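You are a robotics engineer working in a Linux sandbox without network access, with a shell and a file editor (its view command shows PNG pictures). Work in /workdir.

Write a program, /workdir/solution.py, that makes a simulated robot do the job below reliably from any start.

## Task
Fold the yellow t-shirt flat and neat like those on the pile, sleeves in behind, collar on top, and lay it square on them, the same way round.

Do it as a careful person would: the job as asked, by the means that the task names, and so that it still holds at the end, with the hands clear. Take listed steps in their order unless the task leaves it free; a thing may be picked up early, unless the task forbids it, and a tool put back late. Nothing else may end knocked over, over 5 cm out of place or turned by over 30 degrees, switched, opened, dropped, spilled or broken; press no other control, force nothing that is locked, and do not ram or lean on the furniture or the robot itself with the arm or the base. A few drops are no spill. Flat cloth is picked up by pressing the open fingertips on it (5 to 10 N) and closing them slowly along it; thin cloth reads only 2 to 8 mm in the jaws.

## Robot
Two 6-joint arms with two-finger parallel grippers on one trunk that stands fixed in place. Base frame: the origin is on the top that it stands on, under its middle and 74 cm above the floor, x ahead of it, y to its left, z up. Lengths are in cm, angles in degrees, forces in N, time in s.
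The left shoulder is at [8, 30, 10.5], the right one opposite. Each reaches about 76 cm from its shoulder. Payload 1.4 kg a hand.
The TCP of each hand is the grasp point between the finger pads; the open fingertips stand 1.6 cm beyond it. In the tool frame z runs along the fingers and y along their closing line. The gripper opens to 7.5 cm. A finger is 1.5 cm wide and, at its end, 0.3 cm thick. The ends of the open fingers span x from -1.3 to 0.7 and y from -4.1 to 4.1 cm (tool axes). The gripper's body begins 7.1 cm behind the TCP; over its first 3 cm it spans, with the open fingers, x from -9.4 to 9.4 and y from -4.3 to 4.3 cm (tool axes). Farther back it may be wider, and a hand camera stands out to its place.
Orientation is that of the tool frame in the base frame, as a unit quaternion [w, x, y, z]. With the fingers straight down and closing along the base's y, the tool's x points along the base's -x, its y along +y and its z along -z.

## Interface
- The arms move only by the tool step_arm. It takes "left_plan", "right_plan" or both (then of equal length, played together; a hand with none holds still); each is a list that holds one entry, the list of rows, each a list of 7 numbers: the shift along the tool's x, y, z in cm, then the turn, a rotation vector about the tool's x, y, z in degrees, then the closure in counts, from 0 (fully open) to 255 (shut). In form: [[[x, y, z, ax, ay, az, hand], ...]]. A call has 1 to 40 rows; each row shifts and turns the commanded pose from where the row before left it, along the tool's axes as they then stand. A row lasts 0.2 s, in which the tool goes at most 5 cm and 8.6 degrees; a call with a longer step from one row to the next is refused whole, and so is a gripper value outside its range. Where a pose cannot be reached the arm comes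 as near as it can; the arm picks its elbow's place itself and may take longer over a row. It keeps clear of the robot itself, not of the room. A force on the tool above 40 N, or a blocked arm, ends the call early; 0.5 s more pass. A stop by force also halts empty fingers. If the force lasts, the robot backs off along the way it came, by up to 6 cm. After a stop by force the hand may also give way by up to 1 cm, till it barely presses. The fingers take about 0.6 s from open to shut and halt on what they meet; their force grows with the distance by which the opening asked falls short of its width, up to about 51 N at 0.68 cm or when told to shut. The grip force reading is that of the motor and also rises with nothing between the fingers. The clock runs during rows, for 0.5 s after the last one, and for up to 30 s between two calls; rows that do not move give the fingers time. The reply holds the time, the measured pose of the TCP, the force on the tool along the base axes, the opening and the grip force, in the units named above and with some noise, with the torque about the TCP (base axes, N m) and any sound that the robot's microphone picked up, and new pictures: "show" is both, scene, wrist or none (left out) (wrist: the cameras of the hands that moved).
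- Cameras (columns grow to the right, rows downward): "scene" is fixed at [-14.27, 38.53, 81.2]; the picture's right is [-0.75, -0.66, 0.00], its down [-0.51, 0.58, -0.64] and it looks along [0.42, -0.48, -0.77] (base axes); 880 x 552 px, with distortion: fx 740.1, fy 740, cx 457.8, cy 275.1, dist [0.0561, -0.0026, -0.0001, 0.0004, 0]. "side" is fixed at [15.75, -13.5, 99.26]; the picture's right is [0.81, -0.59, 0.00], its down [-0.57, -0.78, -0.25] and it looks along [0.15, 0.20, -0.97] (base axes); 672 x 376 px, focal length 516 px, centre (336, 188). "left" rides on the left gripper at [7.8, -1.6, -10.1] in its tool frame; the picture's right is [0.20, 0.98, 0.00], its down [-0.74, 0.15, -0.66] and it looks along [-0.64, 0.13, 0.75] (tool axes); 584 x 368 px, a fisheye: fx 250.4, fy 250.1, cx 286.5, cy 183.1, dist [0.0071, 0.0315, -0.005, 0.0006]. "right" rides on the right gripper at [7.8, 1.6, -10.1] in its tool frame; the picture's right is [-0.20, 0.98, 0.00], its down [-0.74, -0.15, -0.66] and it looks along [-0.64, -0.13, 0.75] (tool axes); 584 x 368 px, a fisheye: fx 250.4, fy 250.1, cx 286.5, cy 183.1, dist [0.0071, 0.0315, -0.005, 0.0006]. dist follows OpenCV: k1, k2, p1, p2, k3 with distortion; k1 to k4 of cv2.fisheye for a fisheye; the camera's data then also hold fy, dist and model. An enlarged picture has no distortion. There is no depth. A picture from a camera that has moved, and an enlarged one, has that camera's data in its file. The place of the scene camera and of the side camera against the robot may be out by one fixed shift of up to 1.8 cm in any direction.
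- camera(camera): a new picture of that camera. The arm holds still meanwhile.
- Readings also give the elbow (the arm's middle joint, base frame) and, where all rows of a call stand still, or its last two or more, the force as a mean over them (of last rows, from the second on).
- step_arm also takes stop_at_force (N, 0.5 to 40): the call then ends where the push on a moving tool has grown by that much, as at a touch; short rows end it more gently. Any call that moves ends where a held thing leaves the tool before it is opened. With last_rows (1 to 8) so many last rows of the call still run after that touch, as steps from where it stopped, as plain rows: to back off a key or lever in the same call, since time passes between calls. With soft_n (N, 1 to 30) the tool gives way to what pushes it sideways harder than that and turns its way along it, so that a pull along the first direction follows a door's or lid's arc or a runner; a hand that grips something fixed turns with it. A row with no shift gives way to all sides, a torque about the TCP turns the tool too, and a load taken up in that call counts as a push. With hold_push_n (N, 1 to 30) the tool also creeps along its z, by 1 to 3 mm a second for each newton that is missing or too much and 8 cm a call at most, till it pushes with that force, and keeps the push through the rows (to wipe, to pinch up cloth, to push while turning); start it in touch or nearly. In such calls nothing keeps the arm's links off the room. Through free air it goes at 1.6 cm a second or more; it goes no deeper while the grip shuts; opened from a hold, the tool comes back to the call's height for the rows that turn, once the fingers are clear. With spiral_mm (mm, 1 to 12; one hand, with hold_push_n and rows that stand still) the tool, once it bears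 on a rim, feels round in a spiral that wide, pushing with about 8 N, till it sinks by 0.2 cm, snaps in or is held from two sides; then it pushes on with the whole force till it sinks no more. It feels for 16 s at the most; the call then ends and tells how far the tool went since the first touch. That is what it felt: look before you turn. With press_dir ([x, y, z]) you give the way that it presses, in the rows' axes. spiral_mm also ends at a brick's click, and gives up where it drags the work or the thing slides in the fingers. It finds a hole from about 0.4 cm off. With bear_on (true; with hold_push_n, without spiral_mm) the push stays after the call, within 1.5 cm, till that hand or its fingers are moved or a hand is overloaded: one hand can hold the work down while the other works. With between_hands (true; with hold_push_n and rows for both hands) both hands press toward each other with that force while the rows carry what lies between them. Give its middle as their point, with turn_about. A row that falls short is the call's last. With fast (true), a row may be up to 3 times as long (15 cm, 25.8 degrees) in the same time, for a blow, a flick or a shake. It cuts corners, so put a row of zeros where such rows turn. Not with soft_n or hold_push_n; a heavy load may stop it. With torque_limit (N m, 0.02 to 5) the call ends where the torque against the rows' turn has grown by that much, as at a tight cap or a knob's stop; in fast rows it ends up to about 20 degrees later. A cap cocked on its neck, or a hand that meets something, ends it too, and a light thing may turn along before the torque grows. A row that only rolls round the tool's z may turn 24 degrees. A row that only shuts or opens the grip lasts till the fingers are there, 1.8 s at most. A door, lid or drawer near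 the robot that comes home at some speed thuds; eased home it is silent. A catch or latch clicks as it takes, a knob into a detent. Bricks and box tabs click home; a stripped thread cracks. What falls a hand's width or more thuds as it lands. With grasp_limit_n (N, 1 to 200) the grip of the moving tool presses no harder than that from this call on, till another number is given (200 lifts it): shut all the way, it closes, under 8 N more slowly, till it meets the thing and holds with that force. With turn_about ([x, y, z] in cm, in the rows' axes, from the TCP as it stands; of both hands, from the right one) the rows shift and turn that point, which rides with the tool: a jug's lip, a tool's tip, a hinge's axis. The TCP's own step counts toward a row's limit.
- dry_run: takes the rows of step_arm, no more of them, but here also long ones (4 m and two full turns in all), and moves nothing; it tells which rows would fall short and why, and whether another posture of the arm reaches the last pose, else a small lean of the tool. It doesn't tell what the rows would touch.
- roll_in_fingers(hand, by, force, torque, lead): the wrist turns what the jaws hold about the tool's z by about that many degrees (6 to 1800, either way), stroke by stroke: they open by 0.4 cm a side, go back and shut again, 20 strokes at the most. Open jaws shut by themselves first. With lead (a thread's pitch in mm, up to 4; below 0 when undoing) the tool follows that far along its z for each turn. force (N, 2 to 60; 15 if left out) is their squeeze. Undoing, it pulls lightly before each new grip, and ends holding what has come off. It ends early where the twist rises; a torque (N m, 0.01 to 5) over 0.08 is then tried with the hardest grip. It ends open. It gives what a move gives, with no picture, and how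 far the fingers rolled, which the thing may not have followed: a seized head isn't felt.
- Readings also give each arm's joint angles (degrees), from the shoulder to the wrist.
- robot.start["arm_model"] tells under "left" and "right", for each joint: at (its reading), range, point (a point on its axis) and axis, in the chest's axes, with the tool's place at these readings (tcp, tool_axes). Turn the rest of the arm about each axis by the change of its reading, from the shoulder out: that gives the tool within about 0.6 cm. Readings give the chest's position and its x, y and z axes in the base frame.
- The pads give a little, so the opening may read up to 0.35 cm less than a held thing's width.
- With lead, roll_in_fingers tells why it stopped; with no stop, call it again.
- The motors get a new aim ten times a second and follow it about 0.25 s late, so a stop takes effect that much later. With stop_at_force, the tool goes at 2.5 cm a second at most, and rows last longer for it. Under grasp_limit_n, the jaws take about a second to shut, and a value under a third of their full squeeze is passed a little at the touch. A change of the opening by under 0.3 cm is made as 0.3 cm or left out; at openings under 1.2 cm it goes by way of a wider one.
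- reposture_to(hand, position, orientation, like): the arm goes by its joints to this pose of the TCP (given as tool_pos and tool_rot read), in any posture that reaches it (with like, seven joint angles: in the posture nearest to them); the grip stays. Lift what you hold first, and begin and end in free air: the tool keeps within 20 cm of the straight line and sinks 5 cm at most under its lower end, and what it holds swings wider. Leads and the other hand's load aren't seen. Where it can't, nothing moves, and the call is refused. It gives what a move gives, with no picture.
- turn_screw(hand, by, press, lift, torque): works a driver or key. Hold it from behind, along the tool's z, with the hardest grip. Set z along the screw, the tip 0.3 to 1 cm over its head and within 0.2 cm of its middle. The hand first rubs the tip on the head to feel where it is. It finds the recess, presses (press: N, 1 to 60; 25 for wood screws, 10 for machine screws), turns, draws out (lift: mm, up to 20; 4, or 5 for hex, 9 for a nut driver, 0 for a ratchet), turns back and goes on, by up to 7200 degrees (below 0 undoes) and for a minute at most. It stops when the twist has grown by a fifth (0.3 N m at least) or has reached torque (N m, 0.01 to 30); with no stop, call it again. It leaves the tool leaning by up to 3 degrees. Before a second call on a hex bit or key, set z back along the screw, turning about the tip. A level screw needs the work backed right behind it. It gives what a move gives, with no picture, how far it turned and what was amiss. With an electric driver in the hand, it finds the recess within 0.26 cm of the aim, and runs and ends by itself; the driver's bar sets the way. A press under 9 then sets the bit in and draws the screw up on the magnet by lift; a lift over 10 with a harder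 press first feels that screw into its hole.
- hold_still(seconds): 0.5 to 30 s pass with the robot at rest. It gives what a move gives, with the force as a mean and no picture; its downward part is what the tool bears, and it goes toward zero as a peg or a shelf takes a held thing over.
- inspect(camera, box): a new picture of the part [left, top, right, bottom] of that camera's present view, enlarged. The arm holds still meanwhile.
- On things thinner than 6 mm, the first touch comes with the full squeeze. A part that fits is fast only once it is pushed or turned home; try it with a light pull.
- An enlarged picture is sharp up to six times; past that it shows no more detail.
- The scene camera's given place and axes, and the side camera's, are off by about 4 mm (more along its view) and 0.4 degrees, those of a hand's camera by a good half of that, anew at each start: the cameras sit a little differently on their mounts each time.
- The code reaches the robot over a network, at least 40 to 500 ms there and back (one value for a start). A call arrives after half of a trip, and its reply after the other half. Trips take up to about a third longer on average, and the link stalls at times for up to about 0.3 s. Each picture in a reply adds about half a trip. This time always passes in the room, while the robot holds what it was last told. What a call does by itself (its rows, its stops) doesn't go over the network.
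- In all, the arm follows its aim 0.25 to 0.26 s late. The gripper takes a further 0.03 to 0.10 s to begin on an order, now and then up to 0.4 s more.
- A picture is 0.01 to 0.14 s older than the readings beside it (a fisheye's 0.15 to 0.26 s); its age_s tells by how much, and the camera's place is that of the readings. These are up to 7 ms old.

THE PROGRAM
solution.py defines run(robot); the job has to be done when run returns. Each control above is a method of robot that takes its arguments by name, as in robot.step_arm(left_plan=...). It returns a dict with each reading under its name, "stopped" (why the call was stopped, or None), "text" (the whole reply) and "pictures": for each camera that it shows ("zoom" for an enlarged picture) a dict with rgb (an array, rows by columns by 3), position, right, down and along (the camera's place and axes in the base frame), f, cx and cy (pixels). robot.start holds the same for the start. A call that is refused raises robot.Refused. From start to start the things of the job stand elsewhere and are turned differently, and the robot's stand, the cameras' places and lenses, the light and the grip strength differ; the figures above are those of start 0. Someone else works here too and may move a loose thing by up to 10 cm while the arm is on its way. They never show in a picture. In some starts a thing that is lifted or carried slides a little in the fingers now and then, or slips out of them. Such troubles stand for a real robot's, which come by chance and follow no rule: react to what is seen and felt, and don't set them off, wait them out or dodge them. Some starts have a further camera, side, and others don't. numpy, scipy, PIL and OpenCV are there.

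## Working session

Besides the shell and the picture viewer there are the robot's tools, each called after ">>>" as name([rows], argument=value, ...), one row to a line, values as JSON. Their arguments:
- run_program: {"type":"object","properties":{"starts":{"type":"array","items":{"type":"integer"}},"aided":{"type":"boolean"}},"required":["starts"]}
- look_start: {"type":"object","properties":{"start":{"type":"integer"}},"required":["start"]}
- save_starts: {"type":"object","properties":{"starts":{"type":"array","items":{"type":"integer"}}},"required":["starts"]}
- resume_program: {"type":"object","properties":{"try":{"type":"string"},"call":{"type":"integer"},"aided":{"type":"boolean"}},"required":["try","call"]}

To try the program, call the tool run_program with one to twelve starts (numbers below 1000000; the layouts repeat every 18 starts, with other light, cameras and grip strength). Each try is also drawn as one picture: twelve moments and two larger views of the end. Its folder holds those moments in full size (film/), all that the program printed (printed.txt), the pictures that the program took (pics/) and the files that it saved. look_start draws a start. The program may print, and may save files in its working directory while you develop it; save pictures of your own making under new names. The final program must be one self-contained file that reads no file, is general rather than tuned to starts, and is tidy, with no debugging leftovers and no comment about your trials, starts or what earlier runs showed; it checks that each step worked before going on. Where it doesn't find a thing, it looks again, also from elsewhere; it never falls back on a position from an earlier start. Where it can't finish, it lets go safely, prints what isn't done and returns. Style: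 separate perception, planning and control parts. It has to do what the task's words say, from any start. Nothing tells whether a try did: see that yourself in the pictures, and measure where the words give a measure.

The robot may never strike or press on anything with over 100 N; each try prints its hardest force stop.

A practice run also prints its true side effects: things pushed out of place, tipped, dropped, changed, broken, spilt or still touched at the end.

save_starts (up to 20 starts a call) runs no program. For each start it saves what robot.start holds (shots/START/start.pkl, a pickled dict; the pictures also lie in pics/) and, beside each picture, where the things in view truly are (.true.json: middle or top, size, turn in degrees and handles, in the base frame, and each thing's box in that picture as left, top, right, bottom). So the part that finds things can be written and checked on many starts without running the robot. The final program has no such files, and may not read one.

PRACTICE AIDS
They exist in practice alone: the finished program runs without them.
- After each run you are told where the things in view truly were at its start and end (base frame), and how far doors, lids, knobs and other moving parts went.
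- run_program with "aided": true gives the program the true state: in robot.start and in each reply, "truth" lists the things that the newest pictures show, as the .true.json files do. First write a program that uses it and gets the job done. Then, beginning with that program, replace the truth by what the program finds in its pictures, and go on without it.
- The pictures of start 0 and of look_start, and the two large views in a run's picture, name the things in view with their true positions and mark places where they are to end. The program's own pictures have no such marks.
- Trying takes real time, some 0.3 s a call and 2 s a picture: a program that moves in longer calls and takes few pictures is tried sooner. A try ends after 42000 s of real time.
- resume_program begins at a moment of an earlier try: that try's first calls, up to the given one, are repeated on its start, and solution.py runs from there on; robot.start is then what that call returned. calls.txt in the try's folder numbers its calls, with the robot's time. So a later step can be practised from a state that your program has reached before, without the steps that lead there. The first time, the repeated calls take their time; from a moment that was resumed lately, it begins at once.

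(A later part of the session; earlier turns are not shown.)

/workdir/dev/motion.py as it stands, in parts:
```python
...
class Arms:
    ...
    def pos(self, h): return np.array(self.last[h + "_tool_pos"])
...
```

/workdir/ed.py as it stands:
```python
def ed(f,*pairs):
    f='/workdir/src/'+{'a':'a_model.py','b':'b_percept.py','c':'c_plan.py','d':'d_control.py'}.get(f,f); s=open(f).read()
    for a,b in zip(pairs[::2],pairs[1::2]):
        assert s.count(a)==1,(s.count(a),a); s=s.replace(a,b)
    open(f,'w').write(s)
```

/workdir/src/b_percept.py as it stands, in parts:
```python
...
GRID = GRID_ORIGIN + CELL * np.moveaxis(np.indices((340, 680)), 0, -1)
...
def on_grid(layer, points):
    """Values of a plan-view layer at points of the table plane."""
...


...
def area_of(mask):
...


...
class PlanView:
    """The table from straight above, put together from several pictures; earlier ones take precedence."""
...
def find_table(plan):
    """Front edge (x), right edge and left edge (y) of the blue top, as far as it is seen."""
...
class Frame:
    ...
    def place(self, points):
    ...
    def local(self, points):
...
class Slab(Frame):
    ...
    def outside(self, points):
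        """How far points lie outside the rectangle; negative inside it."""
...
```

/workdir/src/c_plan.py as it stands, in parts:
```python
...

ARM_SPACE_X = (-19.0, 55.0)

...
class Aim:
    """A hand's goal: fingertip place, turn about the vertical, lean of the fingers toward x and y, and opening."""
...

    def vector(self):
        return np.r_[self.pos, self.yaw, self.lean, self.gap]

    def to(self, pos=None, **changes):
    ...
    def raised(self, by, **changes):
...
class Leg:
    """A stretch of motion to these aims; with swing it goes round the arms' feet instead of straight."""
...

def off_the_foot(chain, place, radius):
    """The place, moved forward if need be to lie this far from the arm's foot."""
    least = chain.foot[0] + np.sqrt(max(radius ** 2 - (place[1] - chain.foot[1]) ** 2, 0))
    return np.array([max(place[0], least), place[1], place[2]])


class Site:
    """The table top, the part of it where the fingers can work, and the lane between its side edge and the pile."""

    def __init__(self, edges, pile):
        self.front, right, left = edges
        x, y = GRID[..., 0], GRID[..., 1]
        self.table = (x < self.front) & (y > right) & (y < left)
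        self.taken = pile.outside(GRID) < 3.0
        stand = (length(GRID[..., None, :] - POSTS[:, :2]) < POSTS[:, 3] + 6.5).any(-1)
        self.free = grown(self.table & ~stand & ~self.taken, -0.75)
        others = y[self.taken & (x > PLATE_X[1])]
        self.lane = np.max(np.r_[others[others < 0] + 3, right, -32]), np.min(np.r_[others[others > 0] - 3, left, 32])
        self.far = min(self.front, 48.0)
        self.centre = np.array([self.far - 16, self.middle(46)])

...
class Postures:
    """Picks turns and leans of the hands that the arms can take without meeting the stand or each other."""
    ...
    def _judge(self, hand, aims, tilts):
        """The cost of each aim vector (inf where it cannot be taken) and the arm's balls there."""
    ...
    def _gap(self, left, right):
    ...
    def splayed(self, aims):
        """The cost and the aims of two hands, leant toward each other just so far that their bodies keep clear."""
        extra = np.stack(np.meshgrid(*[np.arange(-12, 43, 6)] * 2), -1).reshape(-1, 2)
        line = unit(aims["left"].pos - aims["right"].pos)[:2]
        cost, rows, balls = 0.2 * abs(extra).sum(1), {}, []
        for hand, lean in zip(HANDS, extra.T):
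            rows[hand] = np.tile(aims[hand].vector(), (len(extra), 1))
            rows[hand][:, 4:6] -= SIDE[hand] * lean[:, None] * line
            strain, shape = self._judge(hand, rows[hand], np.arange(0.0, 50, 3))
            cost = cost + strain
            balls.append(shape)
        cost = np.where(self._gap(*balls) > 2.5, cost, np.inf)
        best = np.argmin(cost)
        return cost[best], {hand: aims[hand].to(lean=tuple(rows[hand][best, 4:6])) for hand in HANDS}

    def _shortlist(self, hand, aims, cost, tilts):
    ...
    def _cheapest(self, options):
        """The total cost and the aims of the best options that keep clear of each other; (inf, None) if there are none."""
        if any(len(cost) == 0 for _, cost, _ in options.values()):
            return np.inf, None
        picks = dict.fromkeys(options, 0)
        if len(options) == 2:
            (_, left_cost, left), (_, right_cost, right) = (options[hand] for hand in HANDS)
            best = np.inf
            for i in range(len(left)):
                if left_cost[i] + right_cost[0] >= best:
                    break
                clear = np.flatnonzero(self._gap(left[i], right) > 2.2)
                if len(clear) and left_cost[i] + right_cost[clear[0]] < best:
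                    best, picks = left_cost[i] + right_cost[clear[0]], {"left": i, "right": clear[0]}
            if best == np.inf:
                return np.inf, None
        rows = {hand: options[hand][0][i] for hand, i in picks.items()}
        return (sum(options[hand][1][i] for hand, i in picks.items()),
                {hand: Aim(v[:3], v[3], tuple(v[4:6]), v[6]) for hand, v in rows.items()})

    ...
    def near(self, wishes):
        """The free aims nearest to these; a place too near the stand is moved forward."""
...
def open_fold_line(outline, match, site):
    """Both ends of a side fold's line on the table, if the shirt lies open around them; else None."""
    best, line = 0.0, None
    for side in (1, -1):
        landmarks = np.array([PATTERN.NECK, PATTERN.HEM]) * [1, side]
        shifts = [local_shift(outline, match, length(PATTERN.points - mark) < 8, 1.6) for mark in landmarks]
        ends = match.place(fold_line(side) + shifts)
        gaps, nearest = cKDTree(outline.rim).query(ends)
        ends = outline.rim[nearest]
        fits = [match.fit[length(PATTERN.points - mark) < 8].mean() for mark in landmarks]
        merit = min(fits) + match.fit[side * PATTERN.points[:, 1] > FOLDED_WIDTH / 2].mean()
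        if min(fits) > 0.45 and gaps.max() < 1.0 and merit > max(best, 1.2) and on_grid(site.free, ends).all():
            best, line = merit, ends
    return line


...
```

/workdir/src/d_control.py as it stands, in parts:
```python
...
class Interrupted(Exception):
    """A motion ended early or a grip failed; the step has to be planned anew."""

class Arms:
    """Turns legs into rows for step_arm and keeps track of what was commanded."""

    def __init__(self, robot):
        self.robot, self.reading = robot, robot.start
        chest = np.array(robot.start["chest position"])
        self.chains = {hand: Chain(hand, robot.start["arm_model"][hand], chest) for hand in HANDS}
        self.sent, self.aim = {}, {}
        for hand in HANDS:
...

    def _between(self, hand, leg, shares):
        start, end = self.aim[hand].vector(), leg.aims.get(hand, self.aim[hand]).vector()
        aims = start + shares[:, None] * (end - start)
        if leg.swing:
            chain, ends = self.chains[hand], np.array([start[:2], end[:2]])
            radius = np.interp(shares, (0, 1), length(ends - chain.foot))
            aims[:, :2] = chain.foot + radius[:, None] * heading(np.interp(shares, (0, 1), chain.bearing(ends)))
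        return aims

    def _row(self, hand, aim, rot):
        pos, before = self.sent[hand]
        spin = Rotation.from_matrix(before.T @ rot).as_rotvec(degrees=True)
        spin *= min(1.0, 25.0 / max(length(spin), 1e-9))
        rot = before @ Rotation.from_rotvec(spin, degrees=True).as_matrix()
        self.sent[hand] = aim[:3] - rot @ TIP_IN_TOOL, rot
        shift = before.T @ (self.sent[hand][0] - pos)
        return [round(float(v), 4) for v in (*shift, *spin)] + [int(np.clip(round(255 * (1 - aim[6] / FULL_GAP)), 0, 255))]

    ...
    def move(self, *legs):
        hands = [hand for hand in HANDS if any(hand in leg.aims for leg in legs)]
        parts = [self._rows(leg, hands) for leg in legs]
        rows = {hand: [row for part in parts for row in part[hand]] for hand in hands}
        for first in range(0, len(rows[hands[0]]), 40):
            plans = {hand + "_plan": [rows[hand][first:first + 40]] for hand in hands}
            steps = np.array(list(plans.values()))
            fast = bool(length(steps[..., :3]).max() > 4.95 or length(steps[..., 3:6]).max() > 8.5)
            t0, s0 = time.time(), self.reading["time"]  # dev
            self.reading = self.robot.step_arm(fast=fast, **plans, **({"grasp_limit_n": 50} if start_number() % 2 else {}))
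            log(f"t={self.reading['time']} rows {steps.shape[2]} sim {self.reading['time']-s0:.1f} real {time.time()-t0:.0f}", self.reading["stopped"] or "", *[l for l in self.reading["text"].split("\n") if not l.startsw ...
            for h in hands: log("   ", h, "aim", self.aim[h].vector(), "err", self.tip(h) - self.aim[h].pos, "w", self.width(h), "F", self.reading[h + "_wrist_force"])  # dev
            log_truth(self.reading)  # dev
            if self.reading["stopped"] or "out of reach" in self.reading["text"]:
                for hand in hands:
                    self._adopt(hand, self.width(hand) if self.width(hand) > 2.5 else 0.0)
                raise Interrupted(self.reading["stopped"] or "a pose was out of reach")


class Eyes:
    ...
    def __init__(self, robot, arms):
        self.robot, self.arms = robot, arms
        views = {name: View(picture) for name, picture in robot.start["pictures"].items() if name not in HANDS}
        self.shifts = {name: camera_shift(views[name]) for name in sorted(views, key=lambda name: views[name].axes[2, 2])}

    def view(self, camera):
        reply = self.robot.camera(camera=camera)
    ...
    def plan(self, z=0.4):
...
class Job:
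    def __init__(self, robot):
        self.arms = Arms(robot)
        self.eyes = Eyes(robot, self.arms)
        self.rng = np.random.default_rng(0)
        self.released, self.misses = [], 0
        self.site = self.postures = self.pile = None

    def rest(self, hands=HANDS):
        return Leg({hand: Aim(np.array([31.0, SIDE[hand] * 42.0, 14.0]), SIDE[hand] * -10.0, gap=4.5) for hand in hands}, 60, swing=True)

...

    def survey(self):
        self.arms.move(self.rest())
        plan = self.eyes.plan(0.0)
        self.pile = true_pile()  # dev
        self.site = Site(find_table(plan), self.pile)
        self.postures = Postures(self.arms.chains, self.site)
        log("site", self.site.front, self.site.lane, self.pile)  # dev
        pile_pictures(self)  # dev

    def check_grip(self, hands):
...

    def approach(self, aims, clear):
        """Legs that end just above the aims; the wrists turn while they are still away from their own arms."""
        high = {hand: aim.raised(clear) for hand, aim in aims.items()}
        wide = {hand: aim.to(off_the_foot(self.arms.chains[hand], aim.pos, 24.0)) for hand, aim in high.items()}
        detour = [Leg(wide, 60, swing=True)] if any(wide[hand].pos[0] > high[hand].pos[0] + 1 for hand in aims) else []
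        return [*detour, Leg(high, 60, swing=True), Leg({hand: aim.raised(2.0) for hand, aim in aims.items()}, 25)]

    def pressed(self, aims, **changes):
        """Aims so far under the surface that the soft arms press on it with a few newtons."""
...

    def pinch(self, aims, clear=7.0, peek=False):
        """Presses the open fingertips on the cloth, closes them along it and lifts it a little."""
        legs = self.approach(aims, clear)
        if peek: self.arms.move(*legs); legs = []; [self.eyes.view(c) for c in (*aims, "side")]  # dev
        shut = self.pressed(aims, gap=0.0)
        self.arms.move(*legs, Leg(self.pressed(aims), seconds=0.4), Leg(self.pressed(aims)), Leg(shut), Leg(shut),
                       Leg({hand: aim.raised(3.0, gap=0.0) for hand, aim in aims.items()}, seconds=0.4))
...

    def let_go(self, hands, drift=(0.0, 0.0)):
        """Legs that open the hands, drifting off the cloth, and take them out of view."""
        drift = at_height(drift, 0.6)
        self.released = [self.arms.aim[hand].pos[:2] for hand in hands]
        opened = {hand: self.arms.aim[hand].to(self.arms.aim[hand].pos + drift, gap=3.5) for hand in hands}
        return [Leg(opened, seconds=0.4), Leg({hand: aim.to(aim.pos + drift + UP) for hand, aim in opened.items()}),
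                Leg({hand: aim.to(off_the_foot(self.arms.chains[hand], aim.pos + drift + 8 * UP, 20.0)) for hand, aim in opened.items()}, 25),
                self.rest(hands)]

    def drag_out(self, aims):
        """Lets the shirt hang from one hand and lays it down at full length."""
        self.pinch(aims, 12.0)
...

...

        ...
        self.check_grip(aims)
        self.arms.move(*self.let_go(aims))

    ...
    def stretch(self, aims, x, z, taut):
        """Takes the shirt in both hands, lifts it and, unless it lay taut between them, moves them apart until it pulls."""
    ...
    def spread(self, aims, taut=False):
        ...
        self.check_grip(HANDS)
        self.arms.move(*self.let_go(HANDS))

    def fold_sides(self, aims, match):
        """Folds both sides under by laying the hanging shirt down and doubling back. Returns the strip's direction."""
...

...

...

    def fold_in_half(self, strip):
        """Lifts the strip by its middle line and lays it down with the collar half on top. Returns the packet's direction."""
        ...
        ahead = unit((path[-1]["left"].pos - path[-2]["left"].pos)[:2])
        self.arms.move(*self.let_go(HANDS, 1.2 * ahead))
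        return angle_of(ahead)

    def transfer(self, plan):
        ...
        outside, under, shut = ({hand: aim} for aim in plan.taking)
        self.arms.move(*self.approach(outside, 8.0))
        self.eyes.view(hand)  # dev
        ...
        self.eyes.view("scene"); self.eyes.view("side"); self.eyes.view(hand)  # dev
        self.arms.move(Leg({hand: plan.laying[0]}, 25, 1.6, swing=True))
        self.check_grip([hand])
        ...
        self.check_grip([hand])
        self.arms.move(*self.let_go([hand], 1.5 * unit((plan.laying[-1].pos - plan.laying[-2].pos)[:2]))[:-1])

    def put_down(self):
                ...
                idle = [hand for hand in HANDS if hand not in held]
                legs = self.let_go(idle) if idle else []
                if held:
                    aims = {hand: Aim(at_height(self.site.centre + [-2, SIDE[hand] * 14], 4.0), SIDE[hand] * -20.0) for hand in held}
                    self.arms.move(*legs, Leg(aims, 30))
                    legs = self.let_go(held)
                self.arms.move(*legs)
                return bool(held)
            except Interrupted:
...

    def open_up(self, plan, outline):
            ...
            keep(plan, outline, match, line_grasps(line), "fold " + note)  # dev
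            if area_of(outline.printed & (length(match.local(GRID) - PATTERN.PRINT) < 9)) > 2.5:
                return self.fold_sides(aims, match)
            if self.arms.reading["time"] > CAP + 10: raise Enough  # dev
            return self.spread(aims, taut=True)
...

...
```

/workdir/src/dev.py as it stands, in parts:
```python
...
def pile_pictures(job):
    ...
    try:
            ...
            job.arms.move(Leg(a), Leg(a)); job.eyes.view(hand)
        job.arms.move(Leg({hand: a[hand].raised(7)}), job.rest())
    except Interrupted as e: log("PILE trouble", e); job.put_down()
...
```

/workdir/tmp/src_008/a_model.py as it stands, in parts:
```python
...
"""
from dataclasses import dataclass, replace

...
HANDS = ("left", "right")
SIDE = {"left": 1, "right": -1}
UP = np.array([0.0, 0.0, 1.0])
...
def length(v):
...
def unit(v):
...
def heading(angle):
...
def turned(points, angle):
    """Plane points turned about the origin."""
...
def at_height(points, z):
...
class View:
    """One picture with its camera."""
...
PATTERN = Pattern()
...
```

View /workdir/tmp/a.jpg

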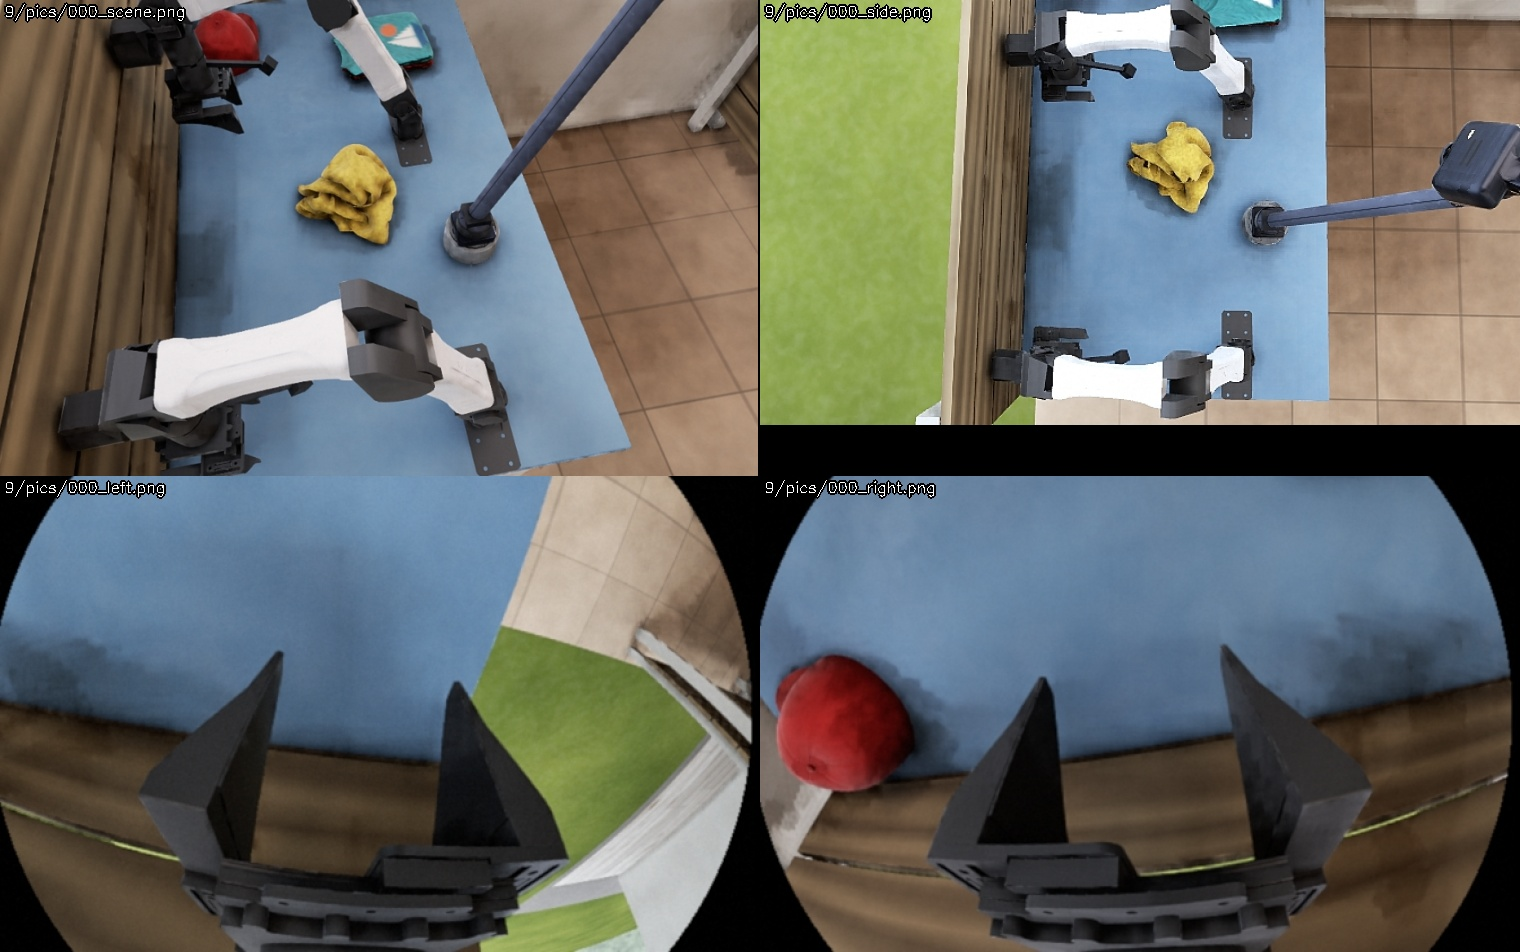

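```bash
cd /workdir && python - <<'E'
from ed import ed
s=open('src/d_control.py').read()
ed('d',s[s.index('    def _between'):s.index('    def _row(')],'''    def _between(self, hand, leg, shares):
        return between(self.chains[hand], self.aim[hand].vector(), leg.aims.get(hand, self.aim[hand]).vector(), shares, leg.swing)

''',
s[s.index('    def rest('):s.index('    def survey')],'''    def travel(self, aims, before=(), after=()):
        """Takes the hands through free air to the aims, with other legs before and after; tries again where they fall short."""
        for attempt in range(3):
            starts = dict(self.arms.aim)
            for leg in before:
                starts.update(leg.aims)
            try:
                return self.arms.move(*before, *self.postures.route(starts, aims), *after)
            except FellShort:
                before = ()
        raise Interrupted("a hand does not get where it should")

    def rest(self, hands=HANDS, before=()):
        self.travel({hand: Aim(np.array([31.0, SIDE[hand] * 42.0, 14.0]), SIDE[hand] * -10.0, gap=4.5) for hand in hands}, before)

    def look_down(self, hand, place, z):
        bearing = self.arms.chains[hand].bearing(place)
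        aims = self.postures.near({hand: Aim(at_height(place - 7 * heading(bearing), z + 34), bearing, gap=4.5)})
        self.travel(aims, after=[Leg(aims)])
        return self.eyes.view(hand)

''',
'''        self.arms.move(self.rest())
        plan''','''        self.rest()
        plan''',
'self.site = self.postures = self.pile = None','self.site = self.pile = None\n        self.postures = Postures(self.arms.chains, Site(find_table(self.eyes.first)))',
s[s.index('    def approach'):s.index('    def pressed')],'''    def approach(self, aims, clear):
        """Brings the open hands just above the aims."""
        high = {hand: aim.raised(clear) for hand, aim in aims.items()}
        self.travel(self.postures.splayed(high)[1] if len(high) == 2 else high,
                    after=[Leg({hand: aim.raised(2.5) for hand, aim in aims.items()}, 25)])

''',
'''        legs = self.approach(aims, clear)
        if peek: self.arms.move(*legs); legs = []; [''','''        self.approach(aims, clear)
        if peek: [''',
'self.arms.move(*legs, Leg(self.pressed(aims), seconds=0.4)','self.arms.move(Leg(self.pressed(aims), seconds=0.4)',
s[s.index('    def let_go'):s.index('    def drag_out')],'''    def let_go(self, hands, drift=(0.0, 0.0)):
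        """Opens the hands, drifting off the cloth, and takes them out of view."""
        drift = at_height(drift, 0.6)
        self.released = [self.arms.aim[hand].pos[:2] for hand in hands]

        def shifted(by):
            return {hand: self.arms.aim[hand].to(self.arms.aim[hand].pos + by, gap=3.5) for hand in hands}

        self.rest(hands, [Leg(shifted(drift), seconds=0.4), Leg(shifted(2 * drift + UP)), Leg(shifted(2 * drift + 6 * UP), 30)])

''',
'self.arms.move(*self.let_go(aims))','self.let_go(aims)',
'self.arms.move(*self.let_go(HANDS))','self.let_go(HANDS)',
'self.arms.move(*self.let_go(HANDS, 1.2 * ahead))','self.let_go(HANDS, 1.2 * ahead)',
'self.arms.move(*self.approach(outside, 8.0))','self.approach(outside, 8.0)',
'self.arms.move(*self.let_go([hand], 1.5 * unit((plan.laying[-1].pos - plan.laying[-2].pos)[:2]))[:-1])','self.let_go([hand], 1.5 * unit((plan.laying[-1].pos - plan.laying[-2].pos)[:2]))',
'self.arms.move(Leg({hand: plan.laying[0]}, 25, 1.6, swing=True))','self.arms.move(*(replace(leg, speed=25, seconds=1.0) for leg in self.postures.route(self.arms.aim, {hand: plan.laying[0]})))',
'''                legs = self.let_go(idle) if idle else []
''','''                if idle:
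                    self.let_go(idle)
''','''                    self.arms.move(*legs, Leg(aims, 30))
                    legs = self.let_go(held)
                self.arms.move(*legs)
''','''                    self.arms.move(Leg(aims, 30))
                    self.let_go(held)
''',
s[s.index('    def fold_sides'):s.index('    def fold_in_half')],'''    def fold_sides(self, aims):
        """Folds both sides under, by laying the hanging shirt down toward the robot and doubling back."""
        self.stretch(aims, 35.0, 41.0, True)
        at = self.abreast
        shake = [Leg(at(35, 34)), Leg(at(35, 41))]
        self.arms.move(*shake, *shake, Leg(at(42, 38), 25), Leg(at(24, 21), 22), Leg(at(20, 16), 15), Leg(at(20, 16)),
                       Leg(at(28, 12.5), 15), Leg(at(34.5, 5.5), 15), Leg(at(39.2, 1.5), 12))
        self.check_grip(HANDS)
        self.eyes.view("side")  # dev
        self.let_go(HANDS, (1.0, 0.0))

''',
'''            if area_of(outline.printed & (length(match.local(GRID) - PATTERN.PRINT) < 9)) > 2.5:
                return self.fold_sides(aims, match)
''','''            across = (aims["left"].pos - aims["right"].pos)[:2]
            flap_ahead = (line[0] - match.place(PATTERN.MIDDLE)) @ turned(across, -90) > 0
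            if flap_ahead and area_of(outline.printed & (length(match.local(GRID) - PATTERN.PRINT) < 9)) > 2.5:
                self.fold_sides(aims)
                return 90.0 * np.sign(across @ heading(match.angle))
''',
'''class Arms:''','''class FellShort(Interrupted):
    """An arm could not follow its rows all the way."""


class Arms:''',
'raise Interrupted(self.reading["stopped"] or "a pose was out of reach")','raise Interrupted(self.reading["stopped"]) if self.reading["stopped"] else FellShort("a pose was out of reach")',
'''axes[2, 2])}
''','''axes[2, 2])}
        self.first = PlanView([View(robot.start["pictures"][name], shift) for name, shift in self.shifts.items()], arms.balls(), 0.0)
''')
ed('c','''def off_the_foot''','''def between(chain, start, end, shares, swing):
    """Aim vectors at these shares of the way, which runs straight or, with swing, round the arm's foot."""
    aims = start + shares[:, None] * (end - start)
    if swing:
        ends = np.array([start[:2], end[:2]])
        radius = np.interp(shares, (0, 1), length(ends - chain.foot))
        aims[:, :2] = chain.foot + radius[:, None] * heading(np.interp(shares, (0, 1), chain.bearing(ends)))
    return aims


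def off_the_foot''',
'def __init__(self, edges, pile):','def __init__(self, edges, pile=None):',
'self.taken = pile.outside(GRID) < 3.0','self.taken = pile.outside(GRID) < 3.0 if pile else np.zeros_like(self.table)',
'''        best = np.argmin(cost)
        return cost[best], {hand: aims[hand].to(lean=tuple(rows[hand][best, 4:6])) for hand in HANDS}
''','''        best = np.argmin(np.minimum(cost, 1e3 + abs(extra).sum(1)))
        return cost[best], {hand: Aim.of(rows[hand][best]) for hand in HANDS}

    def _ways(self, hand, start, end):
        """The best few ways by one stop between two aim vectors: their costs, stops, and the arm's balls along them."""
        chain, shares, stops, detours = self.chains[hand], np.arange(1, 7) / 6, [], []
        for travelled, rolled, wider in itertools.product((0.5, 0.15, 0.85), (0.5, 0.0, 1.0), (0, 5, -5, 10, -10)):
            stop = between(chain, start, end, np.array([travelled]), True)[0]
            stop[:2] += wider * unit(stop[:2] - chain.foot)
            stop[2] = max(stop[2], min(max(start[2], end[2]), 13.0))
            stop[3:6] = start[3:6] + rolled * (end - start)[3:6]
            stops.append(stop)
            detours.append(abs(wider) + 10 * abs(travelled - 0.5) + 10 * abs(rolled - 0.5))
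        aims = np.array([[between(chain, start, stop, shares, True), between(chain, stop, end, shares, True)] for stop in stops])
        strain, balls = self._judge(hand, aims.reshape(-1, len(start)), np.arange(0.0, 120, 6))
        cost = np.minimum(strain, 150).reshape(len(stops), -1).sum(1) / 3 + detours
        order = np.argsort(cost)[:14]
        return cost[order], np.array(stops)[order], balls.reshape(len(stops), -1, *balls.shape[1:])[order]

    def route(self, starts, ends):
        """Two legs through free air from the aims of both hands to the new aims of one or both."""
        costs, stops, balls = zip(*(self._ways(hand, starts[hand].vector(), ends.get(hand, starts[hand]).vector()) for hand in HANDS))
        crowding = np.nan_to_num(np.maximum(2.5 - self._gap(balls[0][:, None], balls[1]), 0)).sum(-1)
        picks = np.unravel_index(np.argmin(costs[0][:, None] + costs[1] + 20 * crowding), crowding.shape)
        middle = {hand: Aim.of(rows[i]) for hand, rows, i in zip(HANDS, stops, picks) if hand in ends}
        return [Leg(middle, 60, swing=True), Leg(ends, 60, swing=True)]
''',
'''    def vector(self):''','''    @staticmethod
    def of(vector):
        return Aim(vector[:3], vector[3], tuple(vector[4:6]), vector[6])

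    def vector(self):''',
'''        rows = {hand: options[hand][0][i] for hand, i in picks.items()}
''','','{hand: Aim(v[:3], v[3], tuple(v[4:6]), v[6]) for hand, v in rows.items()})','{hand: Aim.of(options[hand][0][i]) for hand, i in picks.items()})',
'ARM_SPACE_X = (-19.0, 55.0)','ARM_SPACE_X = (-19.0, 54.5)',
'''        if min(fits) > 0.45 and gaps.max() < 1.0 and merit > max(best, 1.2) and on_grid(site.free, ends).all():
            best, line = merit, ends''','''        if min(fits) > 0.45 and gaps.max() < 1.0 and merit > 1.2 and ends[:, 0].mean() > best and on_grid(site.free, ends).all():
            best, line = ends[:, 0].mean(), ends''')
ed('a','from dataclasses','import itertools\nfrom dataclasses')
ed('dev.py','job.arms.move(Leg({hand: a[hand].raised(7)}), job.rest())','job.rest(before=[Leg({hand: a[hand].raised(7)})])')
E
python build.py; for s in 0 1 9 27 11 7 13 16 2 5; do echo == $s; ( time python fake.py $s heap,down,up,strip,pack,pack ) 2>&1 | grep -v '^$\|user\|sys' | tail -5; grep -c TROUBLE tmp/fake_start$s/log.txt; grep slab tmp/fake_start$s/log.txt | head -2| cut -c1-100; done
```

```text
== 0
real	0m4.146s
0
   slab [31.6 17.5] -93.2 strip 42.7x19.0 tp-0.0 sk0.0 ov0.1 f0.98 c0.0
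   slab [43.8 -1.8] -152.8 packet 22.6x18.9 tp-0.1 sk0.1 ov0.1 f0.97 c0.2
== 1
real	0m4.048s
0
   slab [ 28.5 -25.3] 88.5 strip 42.0x18.7 tp0.0 sk0.1 ov0.1 f0.98 c-0.2
   slab [19.3 -7.5] 29.1 packet 22.2x18.6 tp-0.1 sk-0.0 ov0.1 f0.96 c-0.2
== 9
real	0m4.087s
0
   slab [ 30.5 -23.4] 87.0 strip 42.4x18.9 tp0.0 sk-0.0 ov0.2 f0.98 c0.0
   slab [21.6 -6.6] 42.7 packet 22.5x18.8 tp-0.1 sk-0.0 ov0.2 f0.96 c-0.2
== 27
real	0m4.038s
0
   slab [ 31.1 -25.9] 91.6 strip 41.9x18.5 tp0.0 sk-0.0 ov0.1 f0.98 c-0.2
   slab [20.  -8.4] 31.9 packet 22.0x18.5 tp0.1 sk0.0 ov0.1 f0.96 c0.0
== 11
real	0m4.088s
0
   slab [ 30.2 -24.2] 87.8 strip 42.1x18.7 tp-0.1 sk0.0 ov0.1 f0.98 c-0.2
   slab [16.  -6.7] 28.2 packet 22.1x18.6 tp-0.0 sk-0.1 ov0.1 f0.97 c0.0
== 7
real	0m4.099s
0
   slab [ 31.6 -23.9] 89.6 strip 42.4x18.7 tp0.0 sk-0.0 ov0.1 f0.98 c0.0
   slab [37.2 -8.5] 134.7 packet 22.3x18.7 tp-0.1 sk0.1 ov0.1 f0.96 c0.0
== 13
t 57.6 right WALL 56.1
real	0m4.016s
0
   slab [ 29.3 -25.8] 91.3 strip 42.4x18.8 tp-0.0 sk0.0 ov0.2 f0.98 c0.0
   slab [19.7 -8. ] 31.6 packet 22.4x18.8 tp0.1 sk0.0 ov0.1 f0.96 c0.0
== 16
real	0m4.077s
0
   slab [29.7 19. ] -93.2 strip 41.9x18.6 tp0.0 sk0.0 ov0.2 f0.98 c0.0
   slab [40.2  3.7] -137.7 packet 22.1x18.6 tp-0.1 sk0.0 ov0.1 f0.96 c0.0
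== 2
real	0m4.143s
0
   slab [30.5 16.4] -87.8 strip 42.2x18.7 tp-0.1 sk0.1 ov0.2 f0.98 c0.0
   slab [40.   0.1] -147.3 packet 22.2x18.7 tp0.1 sk0.0 ov0.2 f0.97 c-0.2
== 5
t 48.8 right STAND [21. -1. -1.] 0.9
real	0m4.125s
0
   slab [ 28.6 -23.3] 89.3 strip 42.2x18.7 tp-0.1 sk-0.1 ov0.2 f0.98 c0.0
   slab [36.4 -8.3] 134.3 packet 22.2x18.6 tp-0.0 sk-0.1 ov0.1 f0.96 c0.0
```

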